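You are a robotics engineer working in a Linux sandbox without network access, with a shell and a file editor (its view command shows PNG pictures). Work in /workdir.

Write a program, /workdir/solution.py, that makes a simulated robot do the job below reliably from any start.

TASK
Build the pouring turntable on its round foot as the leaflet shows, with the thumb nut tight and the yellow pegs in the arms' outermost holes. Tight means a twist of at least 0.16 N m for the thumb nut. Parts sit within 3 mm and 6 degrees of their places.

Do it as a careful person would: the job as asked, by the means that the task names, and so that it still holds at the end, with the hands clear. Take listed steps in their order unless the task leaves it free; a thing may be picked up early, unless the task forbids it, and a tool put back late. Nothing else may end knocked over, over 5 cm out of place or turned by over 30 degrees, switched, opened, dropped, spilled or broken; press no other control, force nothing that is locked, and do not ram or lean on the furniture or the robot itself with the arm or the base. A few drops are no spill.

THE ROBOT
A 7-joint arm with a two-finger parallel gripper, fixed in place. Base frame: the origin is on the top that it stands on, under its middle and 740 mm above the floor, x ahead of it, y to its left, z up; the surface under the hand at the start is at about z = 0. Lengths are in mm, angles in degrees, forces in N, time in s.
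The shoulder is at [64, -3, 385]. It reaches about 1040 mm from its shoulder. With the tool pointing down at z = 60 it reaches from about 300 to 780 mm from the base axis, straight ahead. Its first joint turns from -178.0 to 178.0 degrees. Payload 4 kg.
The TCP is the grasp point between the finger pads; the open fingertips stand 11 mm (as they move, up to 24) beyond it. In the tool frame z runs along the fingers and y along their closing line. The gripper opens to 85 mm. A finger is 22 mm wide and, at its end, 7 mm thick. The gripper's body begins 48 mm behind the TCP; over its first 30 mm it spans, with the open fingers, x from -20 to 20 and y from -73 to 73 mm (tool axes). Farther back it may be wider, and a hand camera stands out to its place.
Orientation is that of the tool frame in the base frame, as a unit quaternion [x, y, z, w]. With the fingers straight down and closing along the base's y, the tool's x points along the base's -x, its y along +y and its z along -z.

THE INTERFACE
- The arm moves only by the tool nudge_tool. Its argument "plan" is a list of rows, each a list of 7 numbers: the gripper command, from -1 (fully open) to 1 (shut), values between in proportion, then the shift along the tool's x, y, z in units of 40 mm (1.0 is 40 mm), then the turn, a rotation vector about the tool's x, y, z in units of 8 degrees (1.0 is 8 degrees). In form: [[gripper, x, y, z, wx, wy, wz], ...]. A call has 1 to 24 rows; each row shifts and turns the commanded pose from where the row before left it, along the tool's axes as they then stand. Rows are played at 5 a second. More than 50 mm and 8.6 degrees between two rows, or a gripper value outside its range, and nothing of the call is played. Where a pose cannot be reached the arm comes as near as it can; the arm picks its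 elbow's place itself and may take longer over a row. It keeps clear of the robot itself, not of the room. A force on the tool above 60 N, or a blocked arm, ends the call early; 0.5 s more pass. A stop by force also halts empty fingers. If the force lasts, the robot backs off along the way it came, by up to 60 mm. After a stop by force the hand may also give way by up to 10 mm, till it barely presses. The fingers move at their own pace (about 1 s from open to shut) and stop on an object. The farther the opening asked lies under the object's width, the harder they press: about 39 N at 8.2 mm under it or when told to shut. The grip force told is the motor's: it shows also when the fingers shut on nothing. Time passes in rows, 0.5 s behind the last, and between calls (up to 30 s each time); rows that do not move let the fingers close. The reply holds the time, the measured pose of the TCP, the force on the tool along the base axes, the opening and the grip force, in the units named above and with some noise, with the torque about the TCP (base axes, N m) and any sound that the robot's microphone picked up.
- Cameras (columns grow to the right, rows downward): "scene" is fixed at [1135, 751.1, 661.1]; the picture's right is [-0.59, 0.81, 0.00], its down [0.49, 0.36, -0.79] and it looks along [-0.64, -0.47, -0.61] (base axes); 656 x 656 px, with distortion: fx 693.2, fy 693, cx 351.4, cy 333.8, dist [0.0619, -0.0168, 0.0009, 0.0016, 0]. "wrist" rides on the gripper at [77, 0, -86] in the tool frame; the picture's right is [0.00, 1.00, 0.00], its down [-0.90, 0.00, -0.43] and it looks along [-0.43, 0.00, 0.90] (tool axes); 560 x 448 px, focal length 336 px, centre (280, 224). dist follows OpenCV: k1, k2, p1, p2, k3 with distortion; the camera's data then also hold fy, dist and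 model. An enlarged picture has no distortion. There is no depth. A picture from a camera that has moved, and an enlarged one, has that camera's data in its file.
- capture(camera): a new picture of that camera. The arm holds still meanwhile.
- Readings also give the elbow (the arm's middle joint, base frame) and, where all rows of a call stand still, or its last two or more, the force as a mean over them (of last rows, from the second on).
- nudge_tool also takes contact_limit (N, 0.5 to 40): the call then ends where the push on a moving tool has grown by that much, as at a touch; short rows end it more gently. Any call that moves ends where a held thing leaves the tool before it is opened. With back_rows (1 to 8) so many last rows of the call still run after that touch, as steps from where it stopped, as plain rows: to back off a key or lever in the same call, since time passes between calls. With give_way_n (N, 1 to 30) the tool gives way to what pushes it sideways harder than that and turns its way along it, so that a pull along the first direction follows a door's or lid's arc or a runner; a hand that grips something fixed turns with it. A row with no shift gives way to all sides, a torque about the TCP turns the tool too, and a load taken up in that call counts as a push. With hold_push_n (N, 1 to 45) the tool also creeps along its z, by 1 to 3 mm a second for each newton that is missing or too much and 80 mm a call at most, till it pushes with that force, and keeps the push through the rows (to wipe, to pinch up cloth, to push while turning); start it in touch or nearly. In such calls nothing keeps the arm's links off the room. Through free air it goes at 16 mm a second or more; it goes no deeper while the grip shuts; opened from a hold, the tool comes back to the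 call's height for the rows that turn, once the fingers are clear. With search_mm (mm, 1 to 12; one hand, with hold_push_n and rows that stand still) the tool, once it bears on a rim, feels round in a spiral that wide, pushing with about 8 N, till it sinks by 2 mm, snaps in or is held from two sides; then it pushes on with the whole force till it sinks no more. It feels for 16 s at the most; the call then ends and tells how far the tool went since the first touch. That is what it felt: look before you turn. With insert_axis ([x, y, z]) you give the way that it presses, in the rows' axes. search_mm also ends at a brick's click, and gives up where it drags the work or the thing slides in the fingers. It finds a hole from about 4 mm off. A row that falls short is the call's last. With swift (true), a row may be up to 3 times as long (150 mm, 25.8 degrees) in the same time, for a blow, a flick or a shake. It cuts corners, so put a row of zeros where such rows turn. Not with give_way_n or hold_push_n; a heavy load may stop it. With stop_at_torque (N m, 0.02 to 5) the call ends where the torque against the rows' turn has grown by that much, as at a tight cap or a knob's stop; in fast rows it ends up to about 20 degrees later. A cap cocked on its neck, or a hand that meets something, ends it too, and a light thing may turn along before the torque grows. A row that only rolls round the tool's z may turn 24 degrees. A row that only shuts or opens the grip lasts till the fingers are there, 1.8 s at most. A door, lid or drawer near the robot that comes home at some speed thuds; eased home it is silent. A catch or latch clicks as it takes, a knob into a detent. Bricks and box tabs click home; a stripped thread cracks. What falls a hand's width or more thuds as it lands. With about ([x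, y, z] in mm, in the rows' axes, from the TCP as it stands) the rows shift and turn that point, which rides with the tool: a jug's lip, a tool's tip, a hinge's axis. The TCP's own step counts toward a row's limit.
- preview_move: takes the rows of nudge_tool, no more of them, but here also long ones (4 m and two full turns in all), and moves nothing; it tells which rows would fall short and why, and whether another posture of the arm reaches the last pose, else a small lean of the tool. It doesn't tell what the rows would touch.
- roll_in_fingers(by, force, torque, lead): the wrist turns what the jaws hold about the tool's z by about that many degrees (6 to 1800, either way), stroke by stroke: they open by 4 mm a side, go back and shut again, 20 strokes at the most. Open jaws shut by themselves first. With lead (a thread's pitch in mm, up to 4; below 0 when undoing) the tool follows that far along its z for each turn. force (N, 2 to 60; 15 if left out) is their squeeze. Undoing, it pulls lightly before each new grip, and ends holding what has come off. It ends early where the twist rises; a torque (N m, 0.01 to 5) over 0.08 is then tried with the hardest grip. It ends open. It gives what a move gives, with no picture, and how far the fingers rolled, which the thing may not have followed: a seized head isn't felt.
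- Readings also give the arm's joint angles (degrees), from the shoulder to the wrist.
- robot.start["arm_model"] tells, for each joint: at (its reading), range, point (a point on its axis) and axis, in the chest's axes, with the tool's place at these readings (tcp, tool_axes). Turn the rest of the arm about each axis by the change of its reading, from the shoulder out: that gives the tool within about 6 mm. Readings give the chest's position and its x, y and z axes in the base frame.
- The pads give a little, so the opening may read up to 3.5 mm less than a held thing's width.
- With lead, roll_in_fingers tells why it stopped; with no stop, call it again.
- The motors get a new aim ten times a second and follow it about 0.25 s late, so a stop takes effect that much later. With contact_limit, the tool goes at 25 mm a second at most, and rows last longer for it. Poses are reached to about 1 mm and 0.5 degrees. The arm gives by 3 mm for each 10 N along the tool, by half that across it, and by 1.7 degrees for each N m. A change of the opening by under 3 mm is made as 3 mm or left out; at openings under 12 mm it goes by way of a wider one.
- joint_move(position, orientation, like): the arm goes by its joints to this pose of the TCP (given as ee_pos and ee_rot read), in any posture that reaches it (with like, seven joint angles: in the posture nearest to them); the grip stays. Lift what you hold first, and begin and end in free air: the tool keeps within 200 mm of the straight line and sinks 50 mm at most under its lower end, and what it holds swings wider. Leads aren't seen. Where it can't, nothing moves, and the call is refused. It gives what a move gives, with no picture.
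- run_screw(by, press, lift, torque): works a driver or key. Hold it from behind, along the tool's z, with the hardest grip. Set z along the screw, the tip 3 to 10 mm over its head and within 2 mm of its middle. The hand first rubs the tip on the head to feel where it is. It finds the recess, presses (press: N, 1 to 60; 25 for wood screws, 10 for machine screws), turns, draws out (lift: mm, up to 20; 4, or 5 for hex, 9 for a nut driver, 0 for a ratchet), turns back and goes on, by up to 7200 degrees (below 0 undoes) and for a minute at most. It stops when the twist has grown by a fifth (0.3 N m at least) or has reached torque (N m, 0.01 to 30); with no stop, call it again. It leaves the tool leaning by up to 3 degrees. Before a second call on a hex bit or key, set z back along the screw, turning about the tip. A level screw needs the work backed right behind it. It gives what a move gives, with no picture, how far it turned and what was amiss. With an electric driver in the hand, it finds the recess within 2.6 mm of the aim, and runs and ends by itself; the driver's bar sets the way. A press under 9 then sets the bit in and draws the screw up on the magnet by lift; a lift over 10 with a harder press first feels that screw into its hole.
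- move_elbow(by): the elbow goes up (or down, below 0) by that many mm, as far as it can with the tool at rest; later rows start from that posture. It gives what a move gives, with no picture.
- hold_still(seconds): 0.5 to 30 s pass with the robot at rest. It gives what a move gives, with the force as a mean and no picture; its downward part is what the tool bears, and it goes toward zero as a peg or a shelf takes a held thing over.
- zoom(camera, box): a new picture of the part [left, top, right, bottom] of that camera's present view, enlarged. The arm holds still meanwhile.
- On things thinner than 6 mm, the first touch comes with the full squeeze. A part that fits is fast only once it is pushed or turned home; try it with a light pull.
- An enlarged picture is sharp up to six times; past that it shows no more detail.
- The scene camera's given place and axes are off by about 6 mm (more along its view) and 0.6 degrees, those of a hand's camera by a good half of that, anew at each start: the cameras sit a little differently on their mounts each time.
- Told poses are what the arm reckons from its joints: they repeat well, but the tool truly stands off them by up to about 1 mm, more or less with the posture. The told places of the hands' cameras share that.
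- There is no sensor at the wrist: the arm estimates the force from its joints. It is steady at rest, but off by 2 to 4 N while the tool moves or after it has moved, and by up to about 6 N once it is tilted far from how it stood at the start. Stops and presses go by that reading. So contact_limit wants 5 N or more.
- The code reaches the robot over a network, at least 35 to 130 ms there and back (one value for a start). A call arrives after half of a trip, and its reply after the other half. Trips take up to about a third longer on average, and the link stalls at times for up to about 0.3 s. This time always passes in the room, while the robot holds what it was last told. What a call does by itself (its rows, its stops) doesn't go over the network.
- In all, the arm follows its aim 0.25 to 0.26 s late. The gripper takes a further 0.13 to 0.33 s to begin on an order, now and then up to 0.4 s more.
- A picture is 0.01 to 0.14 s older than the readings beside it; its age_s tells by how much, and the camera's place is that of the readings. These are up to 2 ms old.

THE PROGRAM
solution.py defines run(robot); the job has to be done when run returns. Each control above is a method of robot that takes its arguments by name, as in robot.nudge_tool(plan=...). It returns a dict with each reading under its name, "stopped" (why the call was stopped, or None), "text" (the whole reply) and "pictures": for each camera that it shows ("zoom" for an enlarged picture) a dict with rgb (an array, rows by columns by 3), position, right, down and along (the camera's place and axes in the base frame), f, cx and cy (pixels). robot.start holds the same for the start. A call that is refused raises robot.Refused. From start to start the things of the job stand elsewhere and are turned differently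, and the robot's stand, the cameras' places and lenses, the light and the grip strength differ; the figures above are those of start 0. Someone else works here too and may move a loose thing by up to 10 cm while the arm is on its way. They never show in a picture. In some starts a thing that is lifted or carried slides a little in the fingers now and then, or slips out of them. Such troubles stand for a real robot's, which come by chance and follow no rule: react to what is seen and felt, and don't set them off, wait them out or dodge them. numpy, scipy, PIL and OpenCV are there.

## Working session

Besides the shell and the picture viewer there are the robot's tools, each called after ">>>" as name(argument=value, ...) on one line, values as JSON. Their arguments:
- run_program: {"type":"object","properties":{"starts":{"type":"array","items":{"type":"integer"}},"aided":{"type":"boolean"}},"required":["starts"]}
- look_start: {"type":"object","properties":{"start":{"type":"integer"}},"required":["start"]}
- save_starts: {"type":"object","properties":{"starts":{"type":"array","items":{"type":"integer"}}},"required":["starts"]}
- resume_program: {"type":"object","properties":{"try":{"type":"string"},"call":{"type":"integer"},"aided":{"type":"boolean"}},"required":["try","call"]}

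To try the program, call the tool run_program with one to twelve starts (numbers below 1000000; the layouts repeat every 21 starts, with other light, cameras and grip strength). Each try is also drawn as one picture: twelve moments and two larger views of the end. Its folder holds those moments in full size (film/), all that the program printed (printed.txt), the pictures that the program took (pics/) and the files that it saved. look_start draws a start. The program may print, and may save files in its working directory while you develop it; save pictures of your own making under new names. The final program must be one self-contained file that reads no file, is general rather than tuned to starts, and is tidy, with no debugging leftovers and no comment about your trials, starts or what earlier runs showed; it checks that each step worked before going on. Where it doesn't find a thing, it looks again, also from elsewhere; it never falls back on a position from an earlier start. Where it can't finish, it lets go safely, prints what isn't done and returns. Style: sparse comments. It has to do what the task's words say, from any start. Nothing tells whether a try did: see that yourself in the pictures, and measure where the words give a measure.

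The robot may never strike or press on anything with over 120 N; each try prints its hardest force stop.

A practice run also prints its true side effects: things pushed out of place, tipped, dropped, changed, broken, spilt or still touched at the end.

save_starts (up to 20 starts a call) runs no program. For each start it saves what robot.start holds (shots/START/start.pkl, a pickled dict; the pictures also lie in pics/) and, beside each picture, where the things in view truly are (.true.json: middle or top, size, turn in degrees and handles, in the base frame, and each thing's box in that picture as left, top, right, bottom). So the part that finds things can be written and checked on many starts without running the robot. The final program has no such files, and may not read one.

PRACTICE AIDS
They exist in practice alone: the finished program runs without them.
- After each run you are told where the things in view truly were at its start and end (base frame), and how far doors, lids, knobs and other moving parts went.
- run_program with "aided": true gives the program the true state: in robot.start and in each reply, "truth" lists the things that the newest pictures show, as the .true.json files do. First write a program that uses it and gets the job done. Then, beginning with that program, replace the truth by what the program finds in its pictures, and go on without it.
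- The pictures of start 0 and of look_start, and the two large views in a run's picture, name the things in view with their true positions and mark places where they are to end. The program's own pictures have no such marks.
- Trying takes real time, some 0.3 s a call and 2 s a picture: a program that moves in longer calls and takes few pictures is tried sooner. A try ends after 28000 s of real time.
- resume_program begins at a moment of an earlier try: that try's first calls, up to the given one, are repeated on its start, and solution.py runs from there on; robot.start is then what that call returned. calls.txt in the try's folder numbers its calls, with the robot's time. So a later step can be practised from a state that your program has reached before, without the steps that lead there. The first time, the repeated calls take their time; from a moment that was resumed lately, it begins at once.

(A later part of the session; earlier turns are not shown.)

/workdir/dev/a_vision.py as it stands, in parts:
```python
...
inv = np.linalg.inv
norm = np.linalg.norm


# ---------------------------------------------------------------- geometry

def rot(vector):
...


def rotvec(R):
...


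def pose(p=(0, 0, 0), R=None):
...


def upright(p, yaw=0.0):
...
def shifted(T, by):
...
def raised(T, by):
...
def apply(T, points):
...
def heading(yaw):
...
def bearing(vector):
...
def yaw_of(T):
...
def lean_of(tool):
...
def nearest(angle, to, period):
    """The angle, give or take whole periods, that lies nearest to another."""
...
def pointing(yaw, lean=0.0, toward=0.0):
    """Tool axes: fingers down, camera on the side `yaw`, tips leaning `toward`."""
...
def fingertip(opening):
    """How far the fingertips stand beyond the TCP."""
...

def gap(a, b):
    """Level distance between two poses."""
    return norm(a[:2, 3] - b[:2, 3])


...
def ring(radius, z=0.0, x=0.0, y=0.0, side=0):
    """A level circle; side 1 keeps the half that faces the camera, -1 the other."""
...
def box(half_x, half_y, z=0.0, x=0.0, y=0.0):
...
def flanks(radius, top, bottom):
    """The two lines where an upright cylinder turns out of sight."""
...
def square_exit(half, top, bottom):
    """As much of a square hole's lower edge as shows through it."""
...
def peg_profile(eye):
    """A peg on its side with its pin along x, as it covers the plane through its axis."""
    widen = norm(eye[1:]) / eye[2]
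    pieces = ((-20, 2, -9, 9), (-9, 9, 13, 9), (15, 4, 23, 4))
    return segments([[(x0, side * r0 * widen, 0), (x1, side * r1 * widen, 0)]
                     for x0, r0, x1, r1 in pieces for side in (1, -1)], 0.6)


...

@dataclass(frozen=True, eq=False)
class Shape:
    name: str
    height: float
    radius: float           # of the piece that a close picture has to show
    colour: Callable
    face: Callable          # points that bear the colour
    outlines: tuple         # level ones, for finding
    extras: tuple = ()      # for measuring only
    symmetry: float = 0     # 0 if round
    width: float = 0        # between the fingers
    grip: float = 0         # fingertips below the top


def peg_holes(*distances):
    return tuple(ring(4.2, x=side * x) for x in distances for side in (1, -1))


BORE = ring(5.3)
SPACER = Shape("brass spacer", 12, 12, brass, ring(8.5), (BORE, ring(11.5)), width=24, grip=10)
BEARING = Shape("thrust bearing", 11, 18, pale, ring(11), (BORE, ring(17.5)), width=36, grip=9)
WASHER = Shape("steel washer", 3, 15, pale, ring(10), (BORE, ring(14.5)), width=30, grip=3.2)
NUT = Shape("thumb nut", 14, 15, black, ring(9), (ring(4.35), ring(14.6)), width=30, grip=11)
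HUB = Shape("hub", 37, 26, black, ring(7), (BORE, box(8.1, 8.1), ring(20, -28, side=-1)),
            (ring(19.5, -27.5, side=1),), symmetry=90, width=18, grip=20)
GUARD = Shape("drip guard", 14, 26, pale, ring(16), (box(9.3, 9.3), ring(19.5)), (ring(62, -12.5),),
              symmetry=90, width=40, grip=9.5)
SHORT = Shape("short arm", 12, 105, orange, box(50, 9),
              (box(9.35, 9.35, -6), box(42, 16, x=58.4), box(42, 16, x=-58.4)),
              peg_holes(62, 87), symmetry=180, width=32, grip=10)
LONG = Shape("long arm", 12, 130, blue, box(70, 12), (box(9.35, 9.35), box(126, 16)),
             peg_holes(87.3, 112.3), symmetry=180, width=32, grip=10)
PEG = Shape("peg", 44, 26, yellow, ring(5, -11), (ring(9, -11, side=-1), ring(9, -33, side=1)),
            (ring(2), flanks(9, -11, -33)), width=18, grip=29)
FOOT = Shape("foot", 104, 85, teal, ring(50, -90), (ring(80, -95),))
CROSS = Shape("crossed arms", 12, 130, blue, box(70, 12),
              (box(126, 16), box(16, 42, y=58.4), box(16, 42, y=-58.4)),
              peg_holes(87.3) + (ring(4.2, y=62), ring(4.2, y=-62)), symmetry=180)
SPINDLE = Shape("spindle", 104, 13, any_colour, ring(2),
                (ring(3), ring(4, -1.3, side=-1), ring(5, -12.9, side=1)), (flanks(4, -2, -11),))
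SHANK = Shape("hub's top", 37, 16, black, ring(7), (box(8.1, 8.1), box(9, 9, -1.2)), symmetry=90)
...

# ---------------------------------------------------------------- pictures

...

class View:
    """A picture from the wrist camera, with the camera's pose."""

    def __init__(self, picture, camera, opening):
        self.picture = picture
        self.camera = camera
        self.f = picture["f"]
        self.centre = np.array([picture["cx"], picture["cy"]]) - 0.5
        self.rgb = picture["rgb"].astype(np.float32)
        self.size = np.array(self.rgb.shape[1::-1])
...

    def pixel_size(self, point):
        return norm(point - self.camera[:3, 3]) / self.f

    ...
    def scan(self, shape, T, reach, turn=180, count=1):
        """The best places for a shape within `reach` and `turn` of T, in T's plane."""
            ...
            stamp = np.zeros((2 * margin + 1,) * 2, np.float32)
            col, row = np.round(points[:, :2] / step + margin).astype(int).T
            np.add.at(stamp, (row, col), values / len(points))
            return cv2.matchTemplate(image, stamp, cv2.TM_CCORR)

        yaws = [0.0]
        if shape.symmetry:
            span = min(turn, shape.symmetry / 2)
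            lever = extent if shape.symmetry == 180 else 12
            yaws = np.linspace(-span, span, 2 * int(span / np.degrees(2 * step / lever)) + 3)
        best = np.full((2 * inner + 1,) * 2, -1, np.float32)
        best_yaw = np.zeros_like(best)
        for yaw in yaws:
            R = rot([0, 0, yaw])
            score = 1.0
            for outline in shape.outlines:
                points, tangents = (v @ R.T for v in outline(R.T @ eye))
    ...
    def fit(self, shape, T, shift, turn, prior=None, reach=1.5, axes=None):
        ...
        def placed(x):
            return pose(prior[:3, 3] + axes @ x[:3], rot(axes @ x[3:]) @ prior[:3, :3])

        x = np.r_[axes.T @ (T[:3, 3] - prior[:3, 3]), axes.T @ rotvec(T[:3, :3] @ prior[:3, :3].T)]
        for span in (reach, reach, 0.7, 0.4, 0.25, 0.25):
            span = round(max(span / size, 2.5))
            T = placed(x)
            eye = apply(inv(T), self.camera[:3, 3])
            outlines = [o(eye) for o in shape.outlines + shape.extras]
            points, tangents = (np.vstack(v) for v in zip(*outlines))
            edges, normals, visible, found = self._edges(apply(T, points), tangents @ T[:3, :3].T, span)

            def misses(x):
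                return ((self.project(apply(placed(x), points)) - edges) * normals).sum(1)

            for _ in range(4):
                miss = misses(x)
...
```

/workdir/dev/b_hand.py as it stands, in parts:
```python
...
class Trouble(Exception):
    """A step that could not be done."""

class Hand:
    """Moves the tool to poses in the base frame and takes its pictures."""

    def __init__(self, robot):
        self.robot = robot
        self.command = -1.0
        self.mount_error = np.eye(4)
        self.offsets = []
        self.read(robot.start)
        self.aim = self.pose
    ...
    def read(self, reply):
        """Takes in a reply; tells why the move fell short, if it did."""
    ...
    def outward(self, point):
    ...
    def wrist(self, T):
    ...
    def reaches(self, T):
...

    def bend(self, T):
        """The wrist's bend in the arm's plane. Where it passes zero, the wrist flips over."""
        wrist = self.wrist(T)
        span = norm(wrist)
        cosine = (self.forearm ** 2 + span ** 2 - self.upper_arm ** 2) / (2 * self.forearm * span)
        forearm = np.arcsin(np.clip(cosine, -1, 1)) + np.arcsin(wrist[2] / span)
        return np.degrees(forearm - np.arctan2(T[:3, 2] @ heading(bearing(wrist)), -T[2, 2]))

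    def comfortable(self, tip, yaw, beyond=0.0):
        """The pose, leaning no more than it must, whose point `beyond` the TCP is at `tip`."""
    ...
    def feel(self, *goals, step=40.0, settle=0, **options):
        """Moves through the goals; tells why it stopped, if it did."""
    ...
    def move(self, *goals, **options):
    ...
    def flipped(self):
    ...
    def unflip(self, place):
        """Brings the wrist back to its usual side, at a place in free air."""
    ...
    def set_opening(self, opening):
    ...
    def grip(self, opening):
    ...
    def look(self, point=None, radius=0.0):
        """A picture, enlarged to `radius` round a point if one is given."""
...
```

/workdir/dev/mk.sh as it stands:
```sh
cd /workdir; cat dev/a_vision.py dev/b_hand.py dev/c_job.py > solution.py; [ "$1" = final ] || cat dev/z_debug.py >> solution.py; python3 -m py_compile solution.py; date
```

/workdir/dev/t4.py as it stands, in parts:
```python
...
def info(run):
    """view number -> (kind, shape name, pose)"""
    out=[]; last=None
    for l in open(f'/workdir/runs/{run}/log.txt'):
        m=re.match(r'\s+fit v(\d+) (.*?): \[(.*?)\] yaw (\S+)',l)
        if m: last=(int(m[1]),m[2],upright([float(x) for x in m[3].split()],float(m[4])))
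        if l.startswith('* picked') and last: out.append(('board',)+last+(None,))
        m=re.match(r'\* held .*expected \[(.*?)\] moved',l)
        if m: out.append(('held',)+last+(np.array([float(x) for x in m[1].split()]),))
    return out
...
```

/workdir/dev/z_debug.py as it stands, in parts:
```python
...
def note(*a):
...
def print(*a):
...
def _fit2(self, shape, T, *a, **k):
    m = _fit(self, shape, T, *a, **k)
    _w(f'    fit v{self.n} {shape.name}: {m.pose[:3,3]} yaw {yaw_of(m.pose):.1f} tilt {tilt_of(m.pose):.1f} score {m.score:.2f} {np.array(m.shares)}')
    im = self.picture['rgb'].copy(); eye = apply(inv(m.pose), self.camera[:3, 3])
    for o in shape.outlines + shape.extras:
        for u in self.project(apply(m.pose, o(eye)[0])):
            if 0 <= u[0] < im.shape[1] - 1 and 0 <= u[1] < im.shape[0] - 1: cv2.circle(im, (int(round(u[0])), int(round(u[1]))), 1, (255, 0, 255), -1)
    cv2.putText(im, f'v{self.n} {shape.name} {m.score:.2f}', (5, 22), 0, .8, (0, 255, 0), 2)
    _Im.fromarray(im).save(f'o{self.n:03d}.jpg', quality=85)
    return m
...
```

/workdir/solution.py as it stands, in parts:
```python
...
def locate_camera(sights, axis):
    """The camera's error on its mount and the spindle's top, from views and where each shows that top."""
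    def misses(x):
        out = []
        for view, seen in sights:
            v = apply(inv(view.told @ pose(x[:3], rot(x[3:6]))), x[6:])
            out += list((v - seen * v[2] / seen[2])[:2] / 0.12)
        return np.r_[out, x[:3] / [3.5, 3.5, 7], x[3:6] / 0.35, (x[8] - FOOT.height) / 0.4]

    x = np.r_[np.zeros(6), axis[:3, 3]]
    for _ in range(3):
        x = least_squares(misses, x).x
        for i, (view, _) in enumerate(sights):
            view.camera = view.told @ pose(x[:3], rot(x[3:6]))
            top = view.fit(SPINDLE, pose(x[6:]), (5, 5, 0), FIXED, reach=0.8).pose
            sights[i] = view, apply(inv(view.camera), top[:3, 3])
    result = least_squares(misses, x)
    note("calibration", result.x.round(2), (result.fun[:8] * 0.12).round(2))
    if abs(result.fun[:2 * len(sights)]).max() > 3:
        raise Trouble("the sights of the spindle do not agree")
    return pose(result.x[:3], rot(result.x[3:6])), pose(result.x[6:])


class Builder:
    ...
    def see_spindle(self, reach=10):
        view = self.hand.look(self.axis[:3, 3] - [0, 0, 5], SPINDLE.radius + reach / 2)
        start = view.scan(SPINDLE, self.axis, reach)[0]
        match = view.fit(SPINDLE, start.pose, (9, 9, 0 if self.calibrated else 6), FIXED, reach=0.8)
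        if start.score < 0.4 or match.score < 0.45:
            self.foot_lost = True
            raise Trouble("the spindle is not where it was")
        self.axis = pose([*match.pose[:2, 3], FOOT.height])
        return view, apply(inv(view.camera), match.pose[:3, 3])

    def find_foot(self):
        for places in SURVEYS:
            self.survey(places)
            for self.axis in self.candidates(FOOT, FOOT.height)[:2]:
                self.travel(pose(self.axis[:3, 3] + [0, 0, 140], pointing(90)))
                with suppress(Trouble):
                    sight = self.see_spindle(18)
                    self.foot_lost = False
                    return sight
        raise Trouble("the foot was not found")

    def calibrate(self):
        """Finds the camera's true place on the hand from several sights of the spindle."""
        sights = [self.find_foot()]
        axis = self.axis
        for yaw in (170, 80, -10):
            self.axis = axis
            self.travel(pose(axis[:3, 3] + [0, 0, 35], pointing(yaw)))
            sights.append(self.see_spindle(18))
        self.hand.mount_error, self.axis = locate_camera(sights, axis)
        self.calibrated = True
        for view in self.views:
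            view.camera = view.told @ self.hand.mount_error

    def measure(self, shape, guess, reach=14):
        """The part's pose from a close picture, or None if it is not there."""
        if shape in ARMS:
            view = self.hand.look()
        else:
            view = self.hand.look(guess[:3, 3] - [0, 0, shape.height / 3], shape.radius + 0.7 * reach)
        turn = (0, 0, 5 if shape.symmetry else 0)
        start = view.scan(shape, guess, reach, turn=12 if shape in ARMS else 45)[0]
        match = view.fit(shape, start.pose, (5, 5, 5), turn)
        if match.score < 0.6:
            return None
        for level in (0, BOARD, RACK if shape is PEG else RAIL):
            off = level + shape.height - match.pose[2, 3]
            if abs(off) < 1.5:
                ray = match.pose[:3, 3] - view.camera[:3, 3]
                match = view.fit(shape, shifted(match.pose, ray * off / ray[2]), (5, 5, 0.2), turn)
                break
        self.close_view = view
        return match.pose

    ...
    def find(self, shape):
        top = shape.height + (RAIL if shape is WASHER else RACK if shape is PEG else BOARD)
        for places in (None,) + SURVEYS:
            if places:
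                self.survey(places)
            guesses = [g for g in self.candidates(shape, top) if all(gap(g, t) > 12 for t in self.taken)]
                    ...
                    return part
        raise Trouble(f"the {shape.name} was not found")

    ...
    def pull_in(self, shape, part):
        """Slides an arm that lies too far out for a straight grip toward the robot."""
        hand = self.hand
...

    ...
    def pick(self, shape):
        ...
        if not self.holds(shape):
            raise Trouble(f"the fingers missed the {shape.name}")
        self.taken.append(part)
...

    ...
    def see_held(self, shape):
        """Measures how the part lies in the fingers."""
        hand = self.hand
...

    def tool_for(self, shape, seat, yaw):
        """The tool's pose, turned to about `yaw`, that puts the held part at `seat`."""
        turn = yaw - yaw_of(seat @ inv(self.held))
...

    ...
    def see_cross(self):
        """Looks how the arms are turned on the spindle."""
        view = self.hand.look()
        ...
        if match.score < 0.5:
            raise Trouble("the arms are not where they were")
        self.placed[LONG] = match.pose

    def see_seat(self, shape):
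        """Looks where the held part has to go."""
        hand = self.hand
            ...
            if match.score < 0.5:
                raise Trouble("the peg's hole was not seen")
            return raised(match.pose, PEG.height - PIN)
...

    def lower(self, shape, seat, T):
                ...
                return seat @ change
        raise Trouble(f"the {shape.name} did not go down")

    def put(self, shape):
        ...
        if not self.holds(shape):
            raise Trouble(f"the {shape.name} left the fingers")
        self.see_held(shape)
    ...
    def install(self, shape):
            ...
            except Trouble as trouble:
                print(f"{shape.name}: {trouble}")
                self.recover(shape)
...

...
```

```bash
cd /workdir; python3 - <<'EOF'
p='dev/a_vision.py'; s=open(p).read()
a=s.index('@dataclass(frozen=True, eq=False)'); b=s.index('# ---------------------------------------------------------------- pictures')
s=s[:a]+'''@dataclass(frozen=True, eq=False)
class Shape:
    name: str
    height: float
    radius: float           # of the piece that a close picture has to show
    colour: Callable
    face: Callable          # points that bear the colour
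    outlines: tuple         # level ones, for finding
    edges: tuple = ()       # for measuring, if they differ
    symmetry: float = 0     # 0 if round
    width: float = 0        # between the fingers
    grip: float = 0         # fingertips below the top


def bored_disc(name, radius, height, colour, grip):
    top = (ring(5.3), ring(radius - 0.5))
    return Shape(name, height, radius, colour, ring(radius / 2 + 2.5), top,
                 top + (ring(radius, 0.5 - height, side=1),), width=2 * radius, grip=grip)


def arm(name, radius, colour, outlines, hole_top, peg_holes):
    edges = outlines + (square_exit(9.35, hole_top, hole_top - 6),)
    edges += tuple(ring(4.2, x=side * x) for x in peg_holes for side in (1, -1))
    return Shape(name, 12, radius, colour, box(radius / 2, 10), outlines, edges, symmetry=180, width=32, grip=10)


SPACER = bored_disc("brass spacer", 12, 12, brass, grip=10)
BEARING = bored_disc("thrust bearing", 18, 11, pale, grip=9)
WASHER = bored_disc("steel washer", 15, 3, pale, grip=3.2)
NUT = Shape("thumb nut", 14, 15, black, ring(9), (ring(4.35), ring(14.6)), width=30, grip=11)
HUB = Shape("hub", 37, 26, black, ring(7), (ring(5.3), box(8, 8), ring(20, -27.5, side=-1)),
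            (ring(5.3), box(8, 8), ring(19.5, -27, side=1), ring(20, -36.5, side=1), flanks(20, -28, -36)),
            symmetry=90, width=18, grip=20)
GUARD = Shape("drip guard", 14, 26, pale, ring(16), (box(9.3, 9.3), ring(19.5)),
              (box(9.3, 9.3), square_exit(9.3, 0, -14), ring(62, -11.4, side=-1)),
              symmetry=90, width=40, grip=9.5)
SHORT = arm("short arm", 105, orange, (box(9.35, 9.35, -6), box(42, 16, x=58.4), box(42, 16, x=-58.4)),
            -6, (62, 87))
LONG = arm("long arm", 130, blue, (box(9.35, 9.35), box(126, 16)), 0, (87.3, 112.3))
PEG = Shape("peg", 44, 26, yellow, ring(5, -11), (ring(9, -11, side=-1), ring(9, -33, side=1)),
            (ring(9, -11, side=-1), ring(9, -33, side=1), ring(2), flanks(9, -11, -33)), width=18, grip=29)
LYING = Shape("fallen peg", 9, 28, yellow, box(11, 4, x=-4), (peg_profile,), symmetry=360, width=18, grip=7.5)
ON_SIDE = pose([-26, 0, 0], rot([0, -90, 0]))       # the peg's own frame in that of a fallen one

FOOT = Shape("foot", 104, 85, teal, ring(50, -90), (ring(80, -95),))
CROSS = Shape("crossed arms", 12, 130, blue, box(70, 12),
              (box(126, 16), box(16, 42, y=58.4), box(16, 42, y=-58.4)), symmetry=180)
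SPINDLE = Shape("spindle", 104, 13, any_colour, ring(2),
                (ring(3), ring(4, -1.3, side=-1), ring(5, -12.9, side=1)),
                (ring(3), ring(4, -1.3, side=-1), ring(5, -12.9, side=1), flanks(4, -2, -11)))
SHANK = Shape("hub's top", 37, 16, black, ring(7), (box(8.1, 8.1), box(9, 9, -1.2)), symmetry=90)
HOLE = Shape("peg hole", 12, 9, any_colour, ring(2), (ring(4.2),))
RAILS = Shape("rails", 8, 26, any_colour, ring(2), (box(20, 14),), symmetry=180)


'''+s[b:]
s=s.replace("pieces = ((-20, 2, -9, 9), (-9, 9, 13, 9), (15, 4, 23, 4))","pieces = ((-26, 2, -15, 9), (-15, 9, 7, 9), (9, 4, 17, 4))")
s=s.replace("outlines = [o(eye) for o in shape.outlines + shape.extras]","outlines = [o(eye) for o in shape.edges or shape.outlines]")
s=s.replace("lever = extent if shape.symmetry == 180 else 12","lever = 12 if shape.symmetry == 90 else extent")
s=s.replace('''def gap(a, b):''','''def standoff(tool, by):
    """A pose on the way in: above the tool, or behind it if it leans far."""
    return raised(tool, by) if lean_of(tool) < STEEP else tool @ pose([0, 0, -by])


def gap(a, b):''')
s=s.replace('''norm = np.linalg.norm
''','''norm = np.linalg.norm

STEEP = 15.0                # a grip that leans more is no good for fitting a part
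FIXED = (0, 0, 0)
''')
s=s.replace('''class View:
''','''def best_of(matches):
    return max(matches, key=lambda match: match.score)


class View:
''')
s=s.replace('''    def pixel_size(self, point):''','''    def at_height(self, T, z):
        """The pose at height z that shows at the same place as T."""
        ray = T[:3, 3] - self.camera[:3, 3]
        return shifted(T, ray * (z - T[2, 3]) / ray[2])

    def pixel_size(self, point):''')
open(p,'w').write(s)

p='dev/b_hand.py'; s=open(p).read()
s=s.replace('''    def bend(self, T):''','''    def within_reach(self, T):
        while not self.reaches(T):
            T = shifted(T, -5 * self.wrist(T) / norm(self.wrist(T)))
        return T

    def bend(self, T):''')
s=s.replace('''class Hand:
''','''def hand_points(opening):
    """Points on the fingers, the gripper's body and the camera, in the tool frame."""
    tip, half = fingertip(opening), opening / 2
    layers = [(tip, 11, half, half + 8), (tip - 12, 11, half, half + 9), (tip - 24, 11, half, half + 14),
              (tip - 36, 13, half, half + 24), (tip - 48, 15, half, half + 32), (-36, 18, half, 55 + half / 3),
              (-48, 20, 0, 66 + half / 6), (-62, 20, 0, 66 + half / 6), (-78, 38, 0, 60), (-100, 45, 0, 45)]
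    points = [(x, side * y, z) for z, wide, inner, outer in layers for side in (1, -1)
              for x in (-wide, 0, wide) for y in np.linspace(inner, outer, 4)]
    return points + [(x, y, z) for x in (55, 78, 100) for y in (-45, -22, 0, 22, 45) for z in (-75, -90, -105)]


class Hand:
''')
open(p,'w').write(s)
p='dev/z_debug.py'; s=open(p).read()
s=s.replace("shape.outlines + shape.extras","shape.edges or shape.outlines")
s=s.replace("""    im = self.picture['rgb'].copy();""","""    if m.score < getattr(self, 'drawn', -1) - .1: return m
    self.drawn = m.score
    im = self.picture['rgb'].copy();""")
open(p,'w').write(s)
EOF
cat > dev/c_job.py <<'EOF'


# ---------------------------------------------------------------- the job

STACK = (SPACER, BEARING, HUB, GUARD, SHORT, LONG, WASHER, NUT)
ARMS = (SHORT, LONG)
# Heights of the parts' tops when in place, and how far above that a part may be let go.
SEATS = {FOOT: 104.0, SPACER: 40.0, BEARING: 51.0, HUB: 88.0, GUARD: 75.0, SHORT: 87.0, LONG: 87.0,
         WASHER: 91.0, NUT: 106.0, PEG: 120.0}
SLACK = {SPACER: 18, BEARING: 25, HUB: 30, GUARD: 16, SHORT: 5, LONG: 3, WASHER: 3, NUT: 10.5, PEG: 5}
PEG_HOLES = ((0, 87.0), (0, -87.0), (112.3, 0), (-112.3, 0))    # in the long arm's frame
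PIN = 11.0                  # length of a peg's pin
BOARD = 9.0                 # height of the boards
STANDS = {PEG: 12.0, WASHER: 17.0}      # heights of the pegs' rack and the washer's rails
PLATE = (120.0, 216.0)      # corner of the robot's plate, which overhangs the table
PALM = 42.0                 # room between the fingers, behind the TCP
CRUISE = 175.0
ARM_HOLD = 32.0             # the arms are held this far from their middles
TORQUE = 0.22
NUDGES = ((0, 0), (0, 0), (0.6, 0.3), (-0.6, -0.3), (-0.3, 0.6), (0.3, -0.6), (1.2, 0), (-1.2, 0))
SURVEYS = (((560, 320, 90), (230, 340, 90)),
           ((600, 300, 20), (400, 420, 90), (190, 400, 120)),
           ((520, 170, -40), (330, 300, 160), (130, 380, 60)))


def locate_camera(sights, axis):
    """The camera's error on its mount and the spindle's top, from views and where each shows that top."""
    def misses(x):
        out = []
        for view, seen in sights:
            v = apply(inv(view.told @ pose(x[:3], rot(x[3:6]))), x[6:])
            out += list((v - seen * v[2] / seen[2])[:2] / 0.12)
        return np.r_[out, x[:3] / [3.5, 3.5, 7], x[3:6] / 0.35, (x[8] - FOOT.height) / 0.4]

    x = np.r_[np.zeros(6), axis[:3, 3]]
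    for _ in range(3):
        x = least_squares(misses, x).x
        for i, (view, _) in enumerate(sights):
            view.camera = view.told @ pose(x[:3], rot(x[3:6]))
            top = view.fit(SPINDLE, pose(x[6:]), (5, 5, 0), FIXED, reach=0.8).pose
            sights[i] = view, apply(inv(view.camera), top[:3, 3])
    result = least_squares(misses, x)
    note("calibration", result.x.round(2), (result.fun[:8] * 0.12).round(2))
    if abs(result.fun[:2 * len(sights)]).max() > 3:
        raise Trouble("the sights of the spindle do not agree")
    return pose(result.x[:3], rot(result.x[3:6])), pose(result.x[6:])


class Builder:
    def __init__(self, robot):
        self.robot = robot
        self.hand = Hand(robot)
        self.views = []         # the last survey
        self.emptied = []       # places emptied since then
        self.origins = {}       # where each part was first picked up
        self.placed = {}
        self.pegs = []
        self.axis = None        # the spindle's top
        self.held = None        # the held part's pose in the tool frame
        self.put_by = None      # where the part in work was set down
        self.calibrated = self.foot_lost = self.at_seat = self.tight = False

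    # ---- getting about

    def travel(self, goal):
        hand = self.hand
        if hand.flipped():
            self.rise()
            place = hand.shoulder * [1, 1, 0] + 330 * heading(hand.outward(hand.aim[:, 3])) + [0, 0, 260]
            hand.move(pose(place, hand.aim[:3, :3]))
            hand.unflip(place)
        top = CRUISE
        if gap(hand.aim, goal) < 40 and norm(rotvec(goal[:3, :3] @ hand.aim[:3, :3].T)) < 20:
            top = min(max(hand.aim[2, 3], goal[2, 3]), CRUISE)
        ways = [hand.within_reach(raised(end, top - end[2, 3])) for end in (hand.aim, goal) if top - end[2, 3] > 1]
        hand.move(*ways, goal, settle=3)

    def rise(self):
        hand = self.hand
        hand.feel(hand.within_reach(raised(hand.aim, max(CRUISE - hand.aim[2, 3], 0))), step=20)

    def room(self, points):
        """The least distance from the points to what is built and to the robot's plate."""
        x, y, z = points.T

        def column(middle, radius, bottom, top):
            return np.max([np.hypot(x - middle[0, 3], y - middle[1, 3]) - radius, bottom - z, z - top], 0)

        gaps = [np.max([x - PLATE[0], y - PLATE[1], 68 - z, z - 104], 0), column(self.axis, 20, 0, 106)]
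        gaps += [column(peg, 9, 87, 120) for peg in self.pegs]
        if GUARD in self.placed:
            gaps.append(column(self.axis, 62, 58, 66))
        for shape in ARMS:
            if shape in self.placed:
                inside = apply(inv(self.placed[shape]), points) + [0, 0, 6]
                gaps.append((abs(inside) - [shape.radius - 4, 16, 6]).max(1))
        return np.min(gaps)

    # ---- finding things

    def survey(self, places):
        self.views, self.emptied = [], []
        if self.held is None:
            self.hand.set_opening(85)
        for x, y, yaw in places:
            self.travel(pose([x, y, 325], pointing(yaw)))
            self.views.append(self.hand.look())

    def candidates(self, shape, top):
        found = []
        for view in self.views:
            middle = view.tool[:3, 3] - 30 * view.tool[:3, 0]
            found += view.scan(shape, pose([middle[0], middle[1], top]), 360, count=8 if shape is PEG else 2)
        distinct = []
        for match in sorted(found, key=lambda m: -m.score):
            if match.score > 0.35 and all(gap(match.pose, other.pose) > 15 for other in distinct):
                distinct.append(match)
        return distinct

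    def see_spindle(self, reach=10):
        shape = NUT if self.tight else SPINDLE
        top = raised(self.axis, SEATS.get(shape, FOOT.height) - self.axis[2, 3])
        view = self.hand.look(top[:3, 3] - [0, 0, 5], shape.radius + reach / 2)
        start = view.scan(shape, top, reach)[0]
        match = view.fit(shape, start.pose, (9, 9, 0 if self.calibrated else 6), FIXED, reach=0.8)
        self.foot_lost = start.score < 0.35 or match.score < 0.45
        if self.foot_lost:
            raise Trouble("the spindle is not where it was")
        self.axis = pose([*match.pose[:2, 3], FOOT.height])
        return view, apply(inv(view.camera), match.pose[:3, 3])

    def find_foot(self):
        uppermost = next((s for s in (LONG, SHORT, GUARD) if s in self.placed), FOOT)
        for places in SURVEYS:
            self.survey(places)
            for match in self.candidates(CROSS if uppermost is LONG else uppermost, SEATS[uppermost])[:2]:
                self.axis = pose([*match.pose[:2, 3], FOOT.height])
                self.travel(pose(self.axis[:3, 3] + [0, 0, 140], pointing(90)))
                with suppress(Trouble):
                    sight = self.see_spindle(18)
                    if uppermost in self.placed:
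                        self.placed[uppermost] = match.pose
                    return sight
        raise Trouble("the foot was not found")

    def calibrate(self):
        """Finds the camera's true place on the hand from several sights of the spindle."""
        sights = [self.find_foot()]
        axis = self.axis
        for yaw in (170, 80, -10):
            self.axis = axis
            self.hand.move(pose(axis[:3, 3] + [0, 0, 35], pointing(yaw)), settle=3)
            sights.append(self.see_spindle(18))
        self.hand.mount_error, self.axis = locate_camera(sights, axis)
        self.calibrated = True
        for view in self.views:
            view.camera = view.told @ self.hand.mount_error

    def measure(self, shape, guess, reach):
        """The part's pose from a close picture, or None if it is not there."""
        if shape in ARMS:
            view = self.hand.look()
        else:
            view = self.hand.look(guess[:3, 3] - [0, 0, shape.height / 3], shape.radius + 0.7 * reach)
        self.close_view = view
        turn = 5 if shape.symmetry else 0
        sweep = 12 if shape in ARMS else 180
        tops = [level + shape.height for level in (STANDS.get(shape, BOARD), BOARD, 0)]
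        fits = []
        for top in dict.fromkeys([guess[2, 3], *tops, 20 + shape.height]):
            start = view.scan(shape, view.at_height(guess, top), reach, sweep)[0]
            if start.score > 0.2:
                fits.append(view.fit(shape, start.pose, (5, 5, 5), (0, 0, turn)))
                if fits[-1].score > 0.8:
                    break
        if not fits:
            return None
        match = best_of(fits)
        if match.score < 0.75 and shape is not LYING:
            tilted = view.fit(shape, match.pose, (5, 5, 5), (8, 8, turn), reach=2.5)
            if tilted.score > max(match.score + 0.15, 0.6):
                return tilted.pose
        if match.score < 0.55:
            return None
        top = min(tops, key=lambda top: abs(top - match.pose[2, 3]))
        if abs(top - match.pose[2, 3]) < (5 if shape is LYING else 1.5):
            match = view.fit(shape, view.at_height(match.pose, top), (5, 5, 0.1), (0, 0, turn))
        return match.pose

    def close_look(self, shape, guess):
        if shape in ARMS and gap(guess, self.axis) > 250 and lean_of(self.grasp_pose(shape, guess)) > 10:
            guess = self.pull_in(shape, guess)
        T = self.grasp_pose(shape, guess)
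        self.hand.set_opening(85 if shape in ARMS else shape.width + 30)
        beside_stack = self.room(apply(raised(T, 95 - T[2, 3]), hand_points(85))) < 20
        self.travel(self.hand.within_reach(standoff(T, max((CRUISE if beside_stack else 95) - T[2, 3], 45))))
        return self.measure(shape, guess, 20)

    def guesses(self, shape):
        """Places where the part may be, the likeliest first, and the shape that it has there."""
        if self.put_by:
            guess, self.put_by = self.put_by, None
            yield guess
        for places in (None,) + SURVEYS:
            if places:
                self.survey(places)
            shapes = (PEG, LYING) if shape is PEG and places else (shape,)
            found = [(s, m) for s in shapes for m in self.candidates(s, STANDS.get(s, BOARD) + s.height)
                     if all(gap(m.pose, place) > 12 for place in self.emptied) and not self.is_built(s, m.pose)]
            for s, match in sorted(found, key=lambda f: -f[1].score)[:3 if places else 1]:
                yield s, match.pose

    def is_built(self, shape, guess):
        """Tells whether a survey's match is only a part that is already in place."""
        others = self.pegs if shape.colour is yellow else [self.axis]
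        return any(gap(view.at_height(other, guess[2, 3]), guess) < 14 for view in self.views for other in others)

    def find(self, shape):
        for seen_as, guess in self.guesses(shape):
            part = self.close_look(seen_as, guess)
            if part is not None and all(norm((part - other)[:3, 3]) > 12 for other in self.pegs):
                return seen_as, part
        raise Trouble(f"the {shape.name} was not found")

    # ---- picking up

    def grasps(self, shape, part, yaw):
        """Tool poses that take the part, the straightest first."""
        hand = self.hand
        step = min(shape.symmetry, 180) or 30
        if yaw is None:
            yaw = hand.outward(part[:, 3]) + (70 if shape in ARMS else 0)
        else:
            step = 180
        if shape is GUARD:
            step = 30
        elif shape.symmetry:
            yaw = nearest(yaw_of(part), yaw, step)
        inward = bearing((self.axis - part)[:, 3])
        for lean in (0, 10, 20, 30, 40):
            for turn in sorted(range(-180 + step, 181, step), key=abs):
                tip = part[:3, 3] - [0, 0, shape.grip]
                if shape in ARMS:
                    tip = tip - ARM_HOLD * np.sign(part[:3, 0] @ heading(yaw + turn)) * part[:3, 0]
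                T = hand.comfortable(tip, yaw + turn, fingertip(shape.width))
                if lean:
                    T = pose(tip, pointing(yaw + turn, lean, inward)) @ pose([0, 0, -fingertip(shape.width)])
                dip = 11 * abs(T[2, 0]) + (shape.width / 2 + 9) * abs(T[2, 1])
                if not lean or dip < shape.grip and hand.reaches(T) and hand.bend(T) > 5:
                    yield raised(T, max(dip - 1, 0))

    def grasp_pose(self, shape, part, yaw=None):
        """The straightest grasp that keeps clear of the stack, else the one with most room."""
        points = hand_points(shape.width + 10)
        tried = []
        for T in self.grasps(shape, part, yaw):
            room = self.room(np.vstack([apply(standoff(T, by), points) for by in range(0, 100, 10)]))
            if room > 4 or gap(part, self.axis) < 3:
                return T
            tried.append((room, T))
        return max(tried, key=lambda t: t[0])[1]

    def pull_in(self, shape, part):
        """Slides an arm that lies too far out for a straight grip toward the robot."""
        hand = self.hand
        across = nearest(yaw_of(part) + 90, hand.outward(part[:3, 3]), 180)
        out = heading(across)
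        need = 0
        while lean_of(self.grasp_pose(shape, shifted(part, -need * out))) > (7 if shape is SHORT else 3) and need < 95:
            need += 5
        corner = part[:3, 3] + out * (shape.width / 2 + 13) - [0, 0, 9]
        for lean in range(10, 50):
            behind = pose(corner, pointing(across, lean, across)) @ pose([11, 0, -fingertip(60)])
            if hand.reaches(behind):
                break
        hand.set_opening(60)
        self.travel(shifted(behind, -50 * behind[:3, 2] + [0, 0, 10]))
        self.views = []
        hand.move(raised(behind, 14), behind, step=10, contact_limit=8)
        hand.move(shifted(behind, -(need + 7) * out), step=10)
        hand.move(shifted(hand.aim, 8 * out), shifted(hand.aim, 8 * out + [0, 0, 50]))
        return shifted(part, -need * out)

    def holds(self, shape):
        return self.hand.command == 1 and -4 < self.hand.opening - shape.width < 2.5

    def close_on(self, shape, part, T):
        hand = self.hand
        hand.move(standoff(T, 6), step=8, contact_limit=8)
        if shape is not WASHER or not hand.feel(raised(T, -4), step=3, contact_limit=6):
            hand.feel(T, step=6, settle=1, contact_limit=8)
        hand.grip(0)
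        note("picked", shape.name, hand.opening, (hand.pose[:3, 3] - T[:3, 3]).round(2), "lean", round(lean_of(T), 1), "bend", round(hand.bend(T), 1), "part", part[:3, 3].round(1))
        if not self.holds(shape):
            raise Trouble(f"the fingers missed the {shape.name}")
        held = inv(hand.pose) @ part
        if shape in (PEG, HUB, LYING):
            axis = 0 if shape is LYING else 2
            along = held[:3, axis] * [1, 0, 1]
            held[:3, :3] = rot(np.degrees(np.cross(held[:3, axis], along / norm(along)))) @ held[:3, :3]
        held[1, 3] = 0
        self.held = held

    def grasp(self, shape, part, choose):
        """Takes a part and lifts it, with a last look on the way; `choose` gives the tool's pose."""
        hand = self.hand
        hand.set_opening(shape.width + 10)
        clear = min(shape.grip + 10, 37)
        self.travel(standoff(choose(part), clear + 15))
        hand.move(standoff(choose(part), clear), step=15, settle=2)
        if gap(part, self.axis) > 3:
            seen = self.measure(shape, part, 8)
            if seen is None or gap(seen, part) > 8:
                raise Trouble(f"the {shape.name} has moved")
            part = seen
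        T = choose(part)
        try:
            hand.move(standoff(T, clear), settle=1)
            self.close_on(shape, part, T)
        except Trouble:
            hand.grip(shape.width + 10)
            hand.feel(standoff(T, 70), step=20)
            raise
        self.emptied.append(part)
        self.origins.setdefault(shape, part)
        lift = standoff(hand.aim, 25 if lean_of(T) < STEEP else 90)
        hand.move(lift, step=10)
        overlap = PLATE[1] + 12 + (62 if shape is GUARD else shape.radius) - part[1, 3]
        if overlap > 0 and part[0, 3] < PLATE[0] + 75:
            hand.move(shifted(lift, [0, overlap, 0]), step=20)

    def pick(self, shape, part=None):
        """Takes the part; one that lies badly is first set down again in a better way."""
        seen_as, part = self.find(shape) if part is None else (shape, part)
        yaw = None
        if shape is WASHER and abs(part[2, 3] - shape.height - STANDS[WASHER]) < 2:
            rails = self.close_view.scan(RAILS, raised(part, -shape.height), 3)[0]
            yaw = nearest(yaw_of(rails.pose) + 90, self.hand.outward(part[:, 3]) - 30, 180)
        self.grasp(seen_as, part, lambda part: self.grasp_pose(seen_as, part, yaw))
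        if seen_as is LYING:
            self.stand_peg_up()
        elif lean_of(inv(self.held)) > STEEP and shape not in ARMS:
            self.set_down(shape, self.free_place(shape), self.hand.outward(part[:, 3]))

    # ---- setting down

    def free_place(self, shape):
        """Where a part can rest: in an emptied place on its board, away from the stack."""
        owners = [s for s in (SPACER, BEARING, NUT) if s in self.placed]
        if shape in ARMS + (GUARD,) or not owners:
            return upright(self.origins[shape][:3, 3], yaw_of(self.origins[shape]))
        owner = max(owners, key=lambda s: min(gap(self.origins[s], self.axis), 200))
        return raised(pose(self.origins[owner][:3, 3]), shape.height - owner.height)

    def set_down(self, shape, place, yaw):
        hand = self.hand
        T = self.tool_for(shape, place, yaw)
        self.travel(raised(T, 15))
        if not self.holds(shape):
            raise Trouble(f"the {shape.name} left the fingers")
        hand.feel(raised(T, -4), step=3, settle=1, contact_limit=5)
        note("set down", shape.name, (hand.pose - T)[:3, 3].round(2))
        self.put_by, self.held = (shape, hand.pose @ self.held), None
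        hand.grip(shape.width + 12)
        hand.move(standoff(hand.aim, 55), step=12)

    def stand_peg_up(self):
        """Lays a fallen peg down afresh, takes it with the hand leaning one way,
        and stands it on its pin with the hand leaning the other way."""
        place = self.free_place(LYING)
        side = self.hand.outward(place[:, 3]) + 90
        self.set_down(LYING, upright(place[:3, 3], side + 180), side)

        def leaning(part):
            yaw = yaw_of(part)
            return raised(part @ pose(R=pointing(0, 50)) @ pose([0, 0, -fingertip(LYING.width)]), 0.5 + 0 * yaw)

        part, self.put_by = self.put_by[1], None
        self.grasp(LYING, upright(part[:3, 3], yaw_of(part)), leaning)
        self.held = self.held @ ON_SIDE
        self.set_down(PEG, self.free_place(PEG), side)

    # ---- putting in place

    def see_held(self, shape):
        """Measures how the part lies in the fingers."""
        hand = self.hand
        middle = apply(hand.pose @ self.held, [0, 0, -shape.height / 2 if shape in (PEG, HUB) else 0])
        view = hand.look(middle, min(shape.radius, 40) + 8)
        expected = view.tool @ self.held
        axes = view.tool[:3, :3]
        yaw = 3 if shape.symmetry else 0

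        def fit(start, roll, pitch):
            return view.fit(shape, start, (4, 1.5, 4), (roll, pitch, yaw), prior=expected, axes=axes)

        found = view.scan(shape, expected, 8, turn=4)[0].pose
        starts = [expected] + [view.at_height(found, found[2, 3] - by) for by in (0, 3, 7)]
        match = best_of(fit(start, *((4, 4) if shape in ARMS else (0, 0))) for start in starts)
        for pitch in (0, -7, 7, -14, 14) if match.score < 0.8 else (0,):
            turned = pose(match.pose[:3, 3], rot(pitch * axes[:, 1]) @ expected[:3, :3])
            tilted = fit(view.scan(shape, turned, 4, turn=4)[0].pose, 3, 6)
            if tilted.score > match.score + 0.06:
                match = tilted
        held = inv(view.tool) @ match.pose
        note("held", shape.name, "expected", self.held[:3, 3].round(2), "moved", (held - self.held)[:3, 3].round(2),
             rotvec(held[:3, :3] @ self.held[:3, :3].T).round(2), round(match.score, 2))
        if match.score > 0.4:
            self.held = held
        return match.score > 0.4

    def tool_for(self, shape, seat, yaw):
        """The tool's pose, turned to about `yaw`, that puts the held part at `seat`."""
        turn = yaw - yaw_of(seat @ inv(self.held))
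        if shape.symmetry:
            turn = round(turn / shape.symmetry) * shape.symmetry if shape is not LYING else 0
        return seat @ upright([0, 0, 0], turn) @ inv(self.held)

    def expected_seat(self, shape):
        if shape is PEG:
            hole = apply(self.placed[LONG], [*PEG_HOLES[len(self.pegs)], 0])
            return pose([hole[0], hole[1], SEATS[PEG]])
        yaw = self.hand.outward(self.axis[:, 3]) + 45
        if shape in (GUARD, SHORT):
            yaw = nearest(yaw_of(self.placed.get(GUARD, self.placed[HUB])), yaw, 90)
        if shape is LONG:
            yaw = yaw_of(self.placed[SHORT]) + 90
        return upright([*self.axis[:2, 3], SEATS[shape]], yaw)

    def see_cross(self):
        """Looks how the arms are turned on the spindle."""
        self.travel(pose(self.axis[:3, 3] + [0, 0, 190], pointing(60)))
        view = self.hand.look()
        guess = upright([*self.axis[:2, 3], SEATS[LONG]], yaw_of(self.placed[LONG]))
        start = view.scan(CROSS, guess, 5, turn=90)[0]
        match = view.fit(CROSS, start.pose, (1, 1, 1), (0.3, 0.3, 5))
        if match.score < 0.5:
            self.foot_lost = True
            raise Trouble("the arms are not where they were")
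        self.pegs = [match.pose @ inv(self.placed[LONG]) @ peg for peg in self.pegs]
        self.placed[LONG], self.placed[SHORT] = match.pose, match.pose @ upright([0, 0, 0], 90)

    def see_seat(self, shape):
        """Looks where the held part has to go."""
        hand = self.hand
        if shape is PEG:
            hole = raised(self.expected_seat(PEG), PIN - PEG.height)
            view = hand.look(hole[:3, 3], 14)
            match = view.fit(HOLE, view.scan(HOLE, hole, 8)[0].pose, (5, 5, 0), FIXED, reach=0.8)
            if match.score < 0.5:
                raise Trouble("the peg's hole was not seen")
            return raised(match.pose, PEG.height - PIN)
        self.see_spindle()
        seat = self.expected_seat(shape)
        if shape in (GUARD, SHORT, LONG):
            guess = upright([*self.axis[:2, 3], SEATS[HUB]], yaw_of(seat))
            view = hand.look(guess[:3, 3], 24)
            start = view.scan(SHANK, guess, 1)[0].pose
            shank = view.fit(SHANK, start, (0.3, 0.3, 0.3), (0, 0, 5),
                             prior=pose(guess[:3, 3], start[:3, :3]), reach=0.7).pose
            note("shank", (shank - guess)[:3, 3].round(2), round(yaw_of(shank) - yaw_of(guess), 2))
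            seat = upright([*shank[:2, 3], SEATS[shape]], yaw_of(shank))
        return seat

    def lower(self, shape, seat, T):
        """Lowers the held part to its seat. Where it catches, it is lifted a
        little, shifted and, if its bore is round, turned."""
        hand = self.hand
        short = max(self.axis[2, 3] - PALM - T[2, 3], 0)
        turn = -11 if shape in (SPACER, BEARING, HUB, WASHER, NUT) else 0
        for i, nudge in enumerate(NUDGES):
            goal = seat @ upright([0, 0, 0], i * turn) @ inv(seat) @ T
            goal = shifted(goal, goal[:3, :2] @ nudge * [1, 1, 0])
            if i:
                clear = hand.pose[2, 3] - T[2, 3] + 5
                hand.move(raised(hand.aim, 5), raised(goal, clear), step=3, settle=2)
            stopped = hand.feel(raised(goal, short or -2), step=4, settle=1, contact_limit=6)
            if not self.holds(shape):
                raise Trouble(f"the {shape.name} left the fingers")
            left = hand.pose[2, 3] - T[2, 3] - short
            note("down", shape.name, i, "left", (hand.pose - goal)[:3, 3].round(2), "short", round(short, 1), bool(stopped))
            if left < (SLACK[shape] if i or shape is NUT else 1.5):
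                return
        raise Trouble(f"the {shape.name} did not go down")

    def put(self, shape, attempt):
        hand = self.hand
        seat = self.expected_seat(shape)
        yaw = hand.outward(seat[:, 3]) + {PEG: 0, LONG: -30}.get(shape, 30 + 5 * attempt)
        if shape is PEG and hand.bend(self.tool_for(shape, seat, yaw)) < 9:
            yaw += 90
        entry = PIN if shape is PEG else self.axis[2, 3] - seat[2, 3] + shape.height
        T = raised(self.tool_for(shape, seat, yaw), entry + 14)
        aside = [0, 42, 0] if shape in ARMS else [-{GUARD: 80, PEG: 22}.get(shape, shape.radius + 12), 0, 0]
        self.travel(shifted(T, T[:3, :3] @ aside * [1, 1, 0]))
        if not self.holds(shape):
            raise Trouble(f"the {shape.name} left the fingers")
        if not self.see_held(shape) and attempt % 2 or lean_of(inv(self.held)) > STEEP + 5:
            self.set_down(shape, self.free_place(shape), yaw)
            raise Trouble(f"the {shape.name} lay badly in the fingers")
        seat = self.see_seat(shape)
        T = self.tool_for(shape, seat, yaw)
        hand.move(raised(T, entry + 9), settle=3)
        self.at_seat = True
        hand.move(raised(T, entry + 3), step=3, settle=2)
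        self.lower(shape, seat, T)
        if shape is NUT:
            self.tighten()
        self.let_go(shape)

    def let_go(self, shape):
        hand = self.hand
        self.held = None
        hand.grip(shape.width + 10)
        hand.move(raised(hand.aim, max(150 - hand.aim[2, 3], 45)), step=20, settle=2)

    def tighten(self):
        hand = self.hand
        self.held = None
        for _ in range(6):
            stopped = hand.read(self.robot.roll_in_fingers(by=1800, force=15, torque=TORQUE, lead=1.25))
            hand.aim = hand.pose
            if stopped:
                self.tight = "torque asked for" in stopped
                break

    def see_placed(self, shape):
        """The part's pose if it is over its seat, at any height, else None."""
        hand = self.hand
        seat = self.expected_seat(shape)
        if gap(hand.aim, seat) > ARM_HOLD + 8 or hand.aim[2, 3] > 200:
            self.travel(pose([*seat[:2, 3], CRUISE], pointing(hand.outward(seat[:, 3]))))
        if shape not in (PEG, NUT):
            self.see_spindle()
            seat = self.expected_seat(shape)
        view = hand.look(apply(seat, [0, 0, -15 if shape is PEG else 0]), {GUARD: 70}.get(shape, min(shape.radius, 60) + 12))
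        fits = []
        for by in range(0, int(max(self.axis[2, 3] + shape.height - seat[2, 3], PIN)), 4):
            start = view.scan(shape, raised(seat, by), 2, turn=12 if shape in ARMS else 45)[0].pose
            fits.append(view.fit(shape, start, (1, 1, 3) if shape is PEG else (0.1, 0.1, 3),
                                 (0, 0, 5 if shape.symmetry else 0), prior=pose(raised(seat, by)[:3, 3], start[:3, :3])))
            if fits[-1].score > 0.6:
                break
        match = best_of(fits)
        note("placed", shape.name, (match.pose - seat)[:3, 3].round(2), round(match.score, 2), np.array(match.shares))
        return match.pose if match.score > 0.35 and match.pose[2, 3] > seat[2, 3] - 4 else None

    def is_done(self, shape, part):
        if part[2, 3] > SEATS[shape] + 2.5 or shape is NUT and not self.tight:
            return False
        if shape is PEG:
            self.pegs.append(part)
        else:
            self.placed[shape] = part
        return True

    # ---- the order of work

    def advance(self, shape, attempt):
        """Takes the next step with a part; tells when it is seen to be in place."""
        if not self.calibrated:
            self.calibrate()
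        if self.foot_lost:
            self.find_foot()
        if shape is PEG and not self.at_seat and (attempt or not self.pegs):
            self.see_cross()
        if self.held is None:
            part = self.see_placed(shape) if self.at_seat else None
            if part is not None and self.is_done(shape, part):
                return True
            if part is not None and shape is NUT:
                self.hand.move(self.grasp_pose(shape, part), step=8, settle=1, contact_limit=8)
                self.tighten()
                self.let_go(shape)
                return False
            self.at_seat = False
            self.pick(shape, part)
        if self.held is not None:
            self.put(shape, attempt)
        return False

    def recover(self, shape):
        hand = self.hand
        if self.held is None or not self.holds(shape):
            self.held = None
            self.views = []
            hand.grip(max(hand.opening, shape.width + 10))
        self.rise()

    def install(self, shape):
        self.at_seat, self.put_by = False, None
        for attempt in range(14):
            try:
                if self.advance(shape, attempt):
                    return True
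            except (Trouble, self.robot.Refused) as trouble:
                print(f"{shape.name}: {trouble}")
                self.recover(shape)
        if self.held is not None:
            with suppress(Trouble, self.robot.Refused):
                self.set_down(shape, self.free_place(shape), self.hand.outward(self.origins[shape][:, 3]))
        return False

    def build(self):
        """Builds the turntable; tells what is left undone."""
        todo = list(STACK) + [PEG] * len(PEG_HOLES)
        while todo and self.install(todo[0]):
            del todo[0]
        self.rise()
        self.hand.feel(self.hand.within_reach(raised(self.hand.aim, 70)))
        return todo


def run(robot):
    undone = Builder(robot).build()
    if undone:
        print("Not done, still to be fitted:", ", ".join(shape.name for shape in undone))
    else:
        print("The turntable is built.")
EOF
sh dev/mk.sh
```

```text
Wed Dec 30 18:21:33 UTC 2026
```

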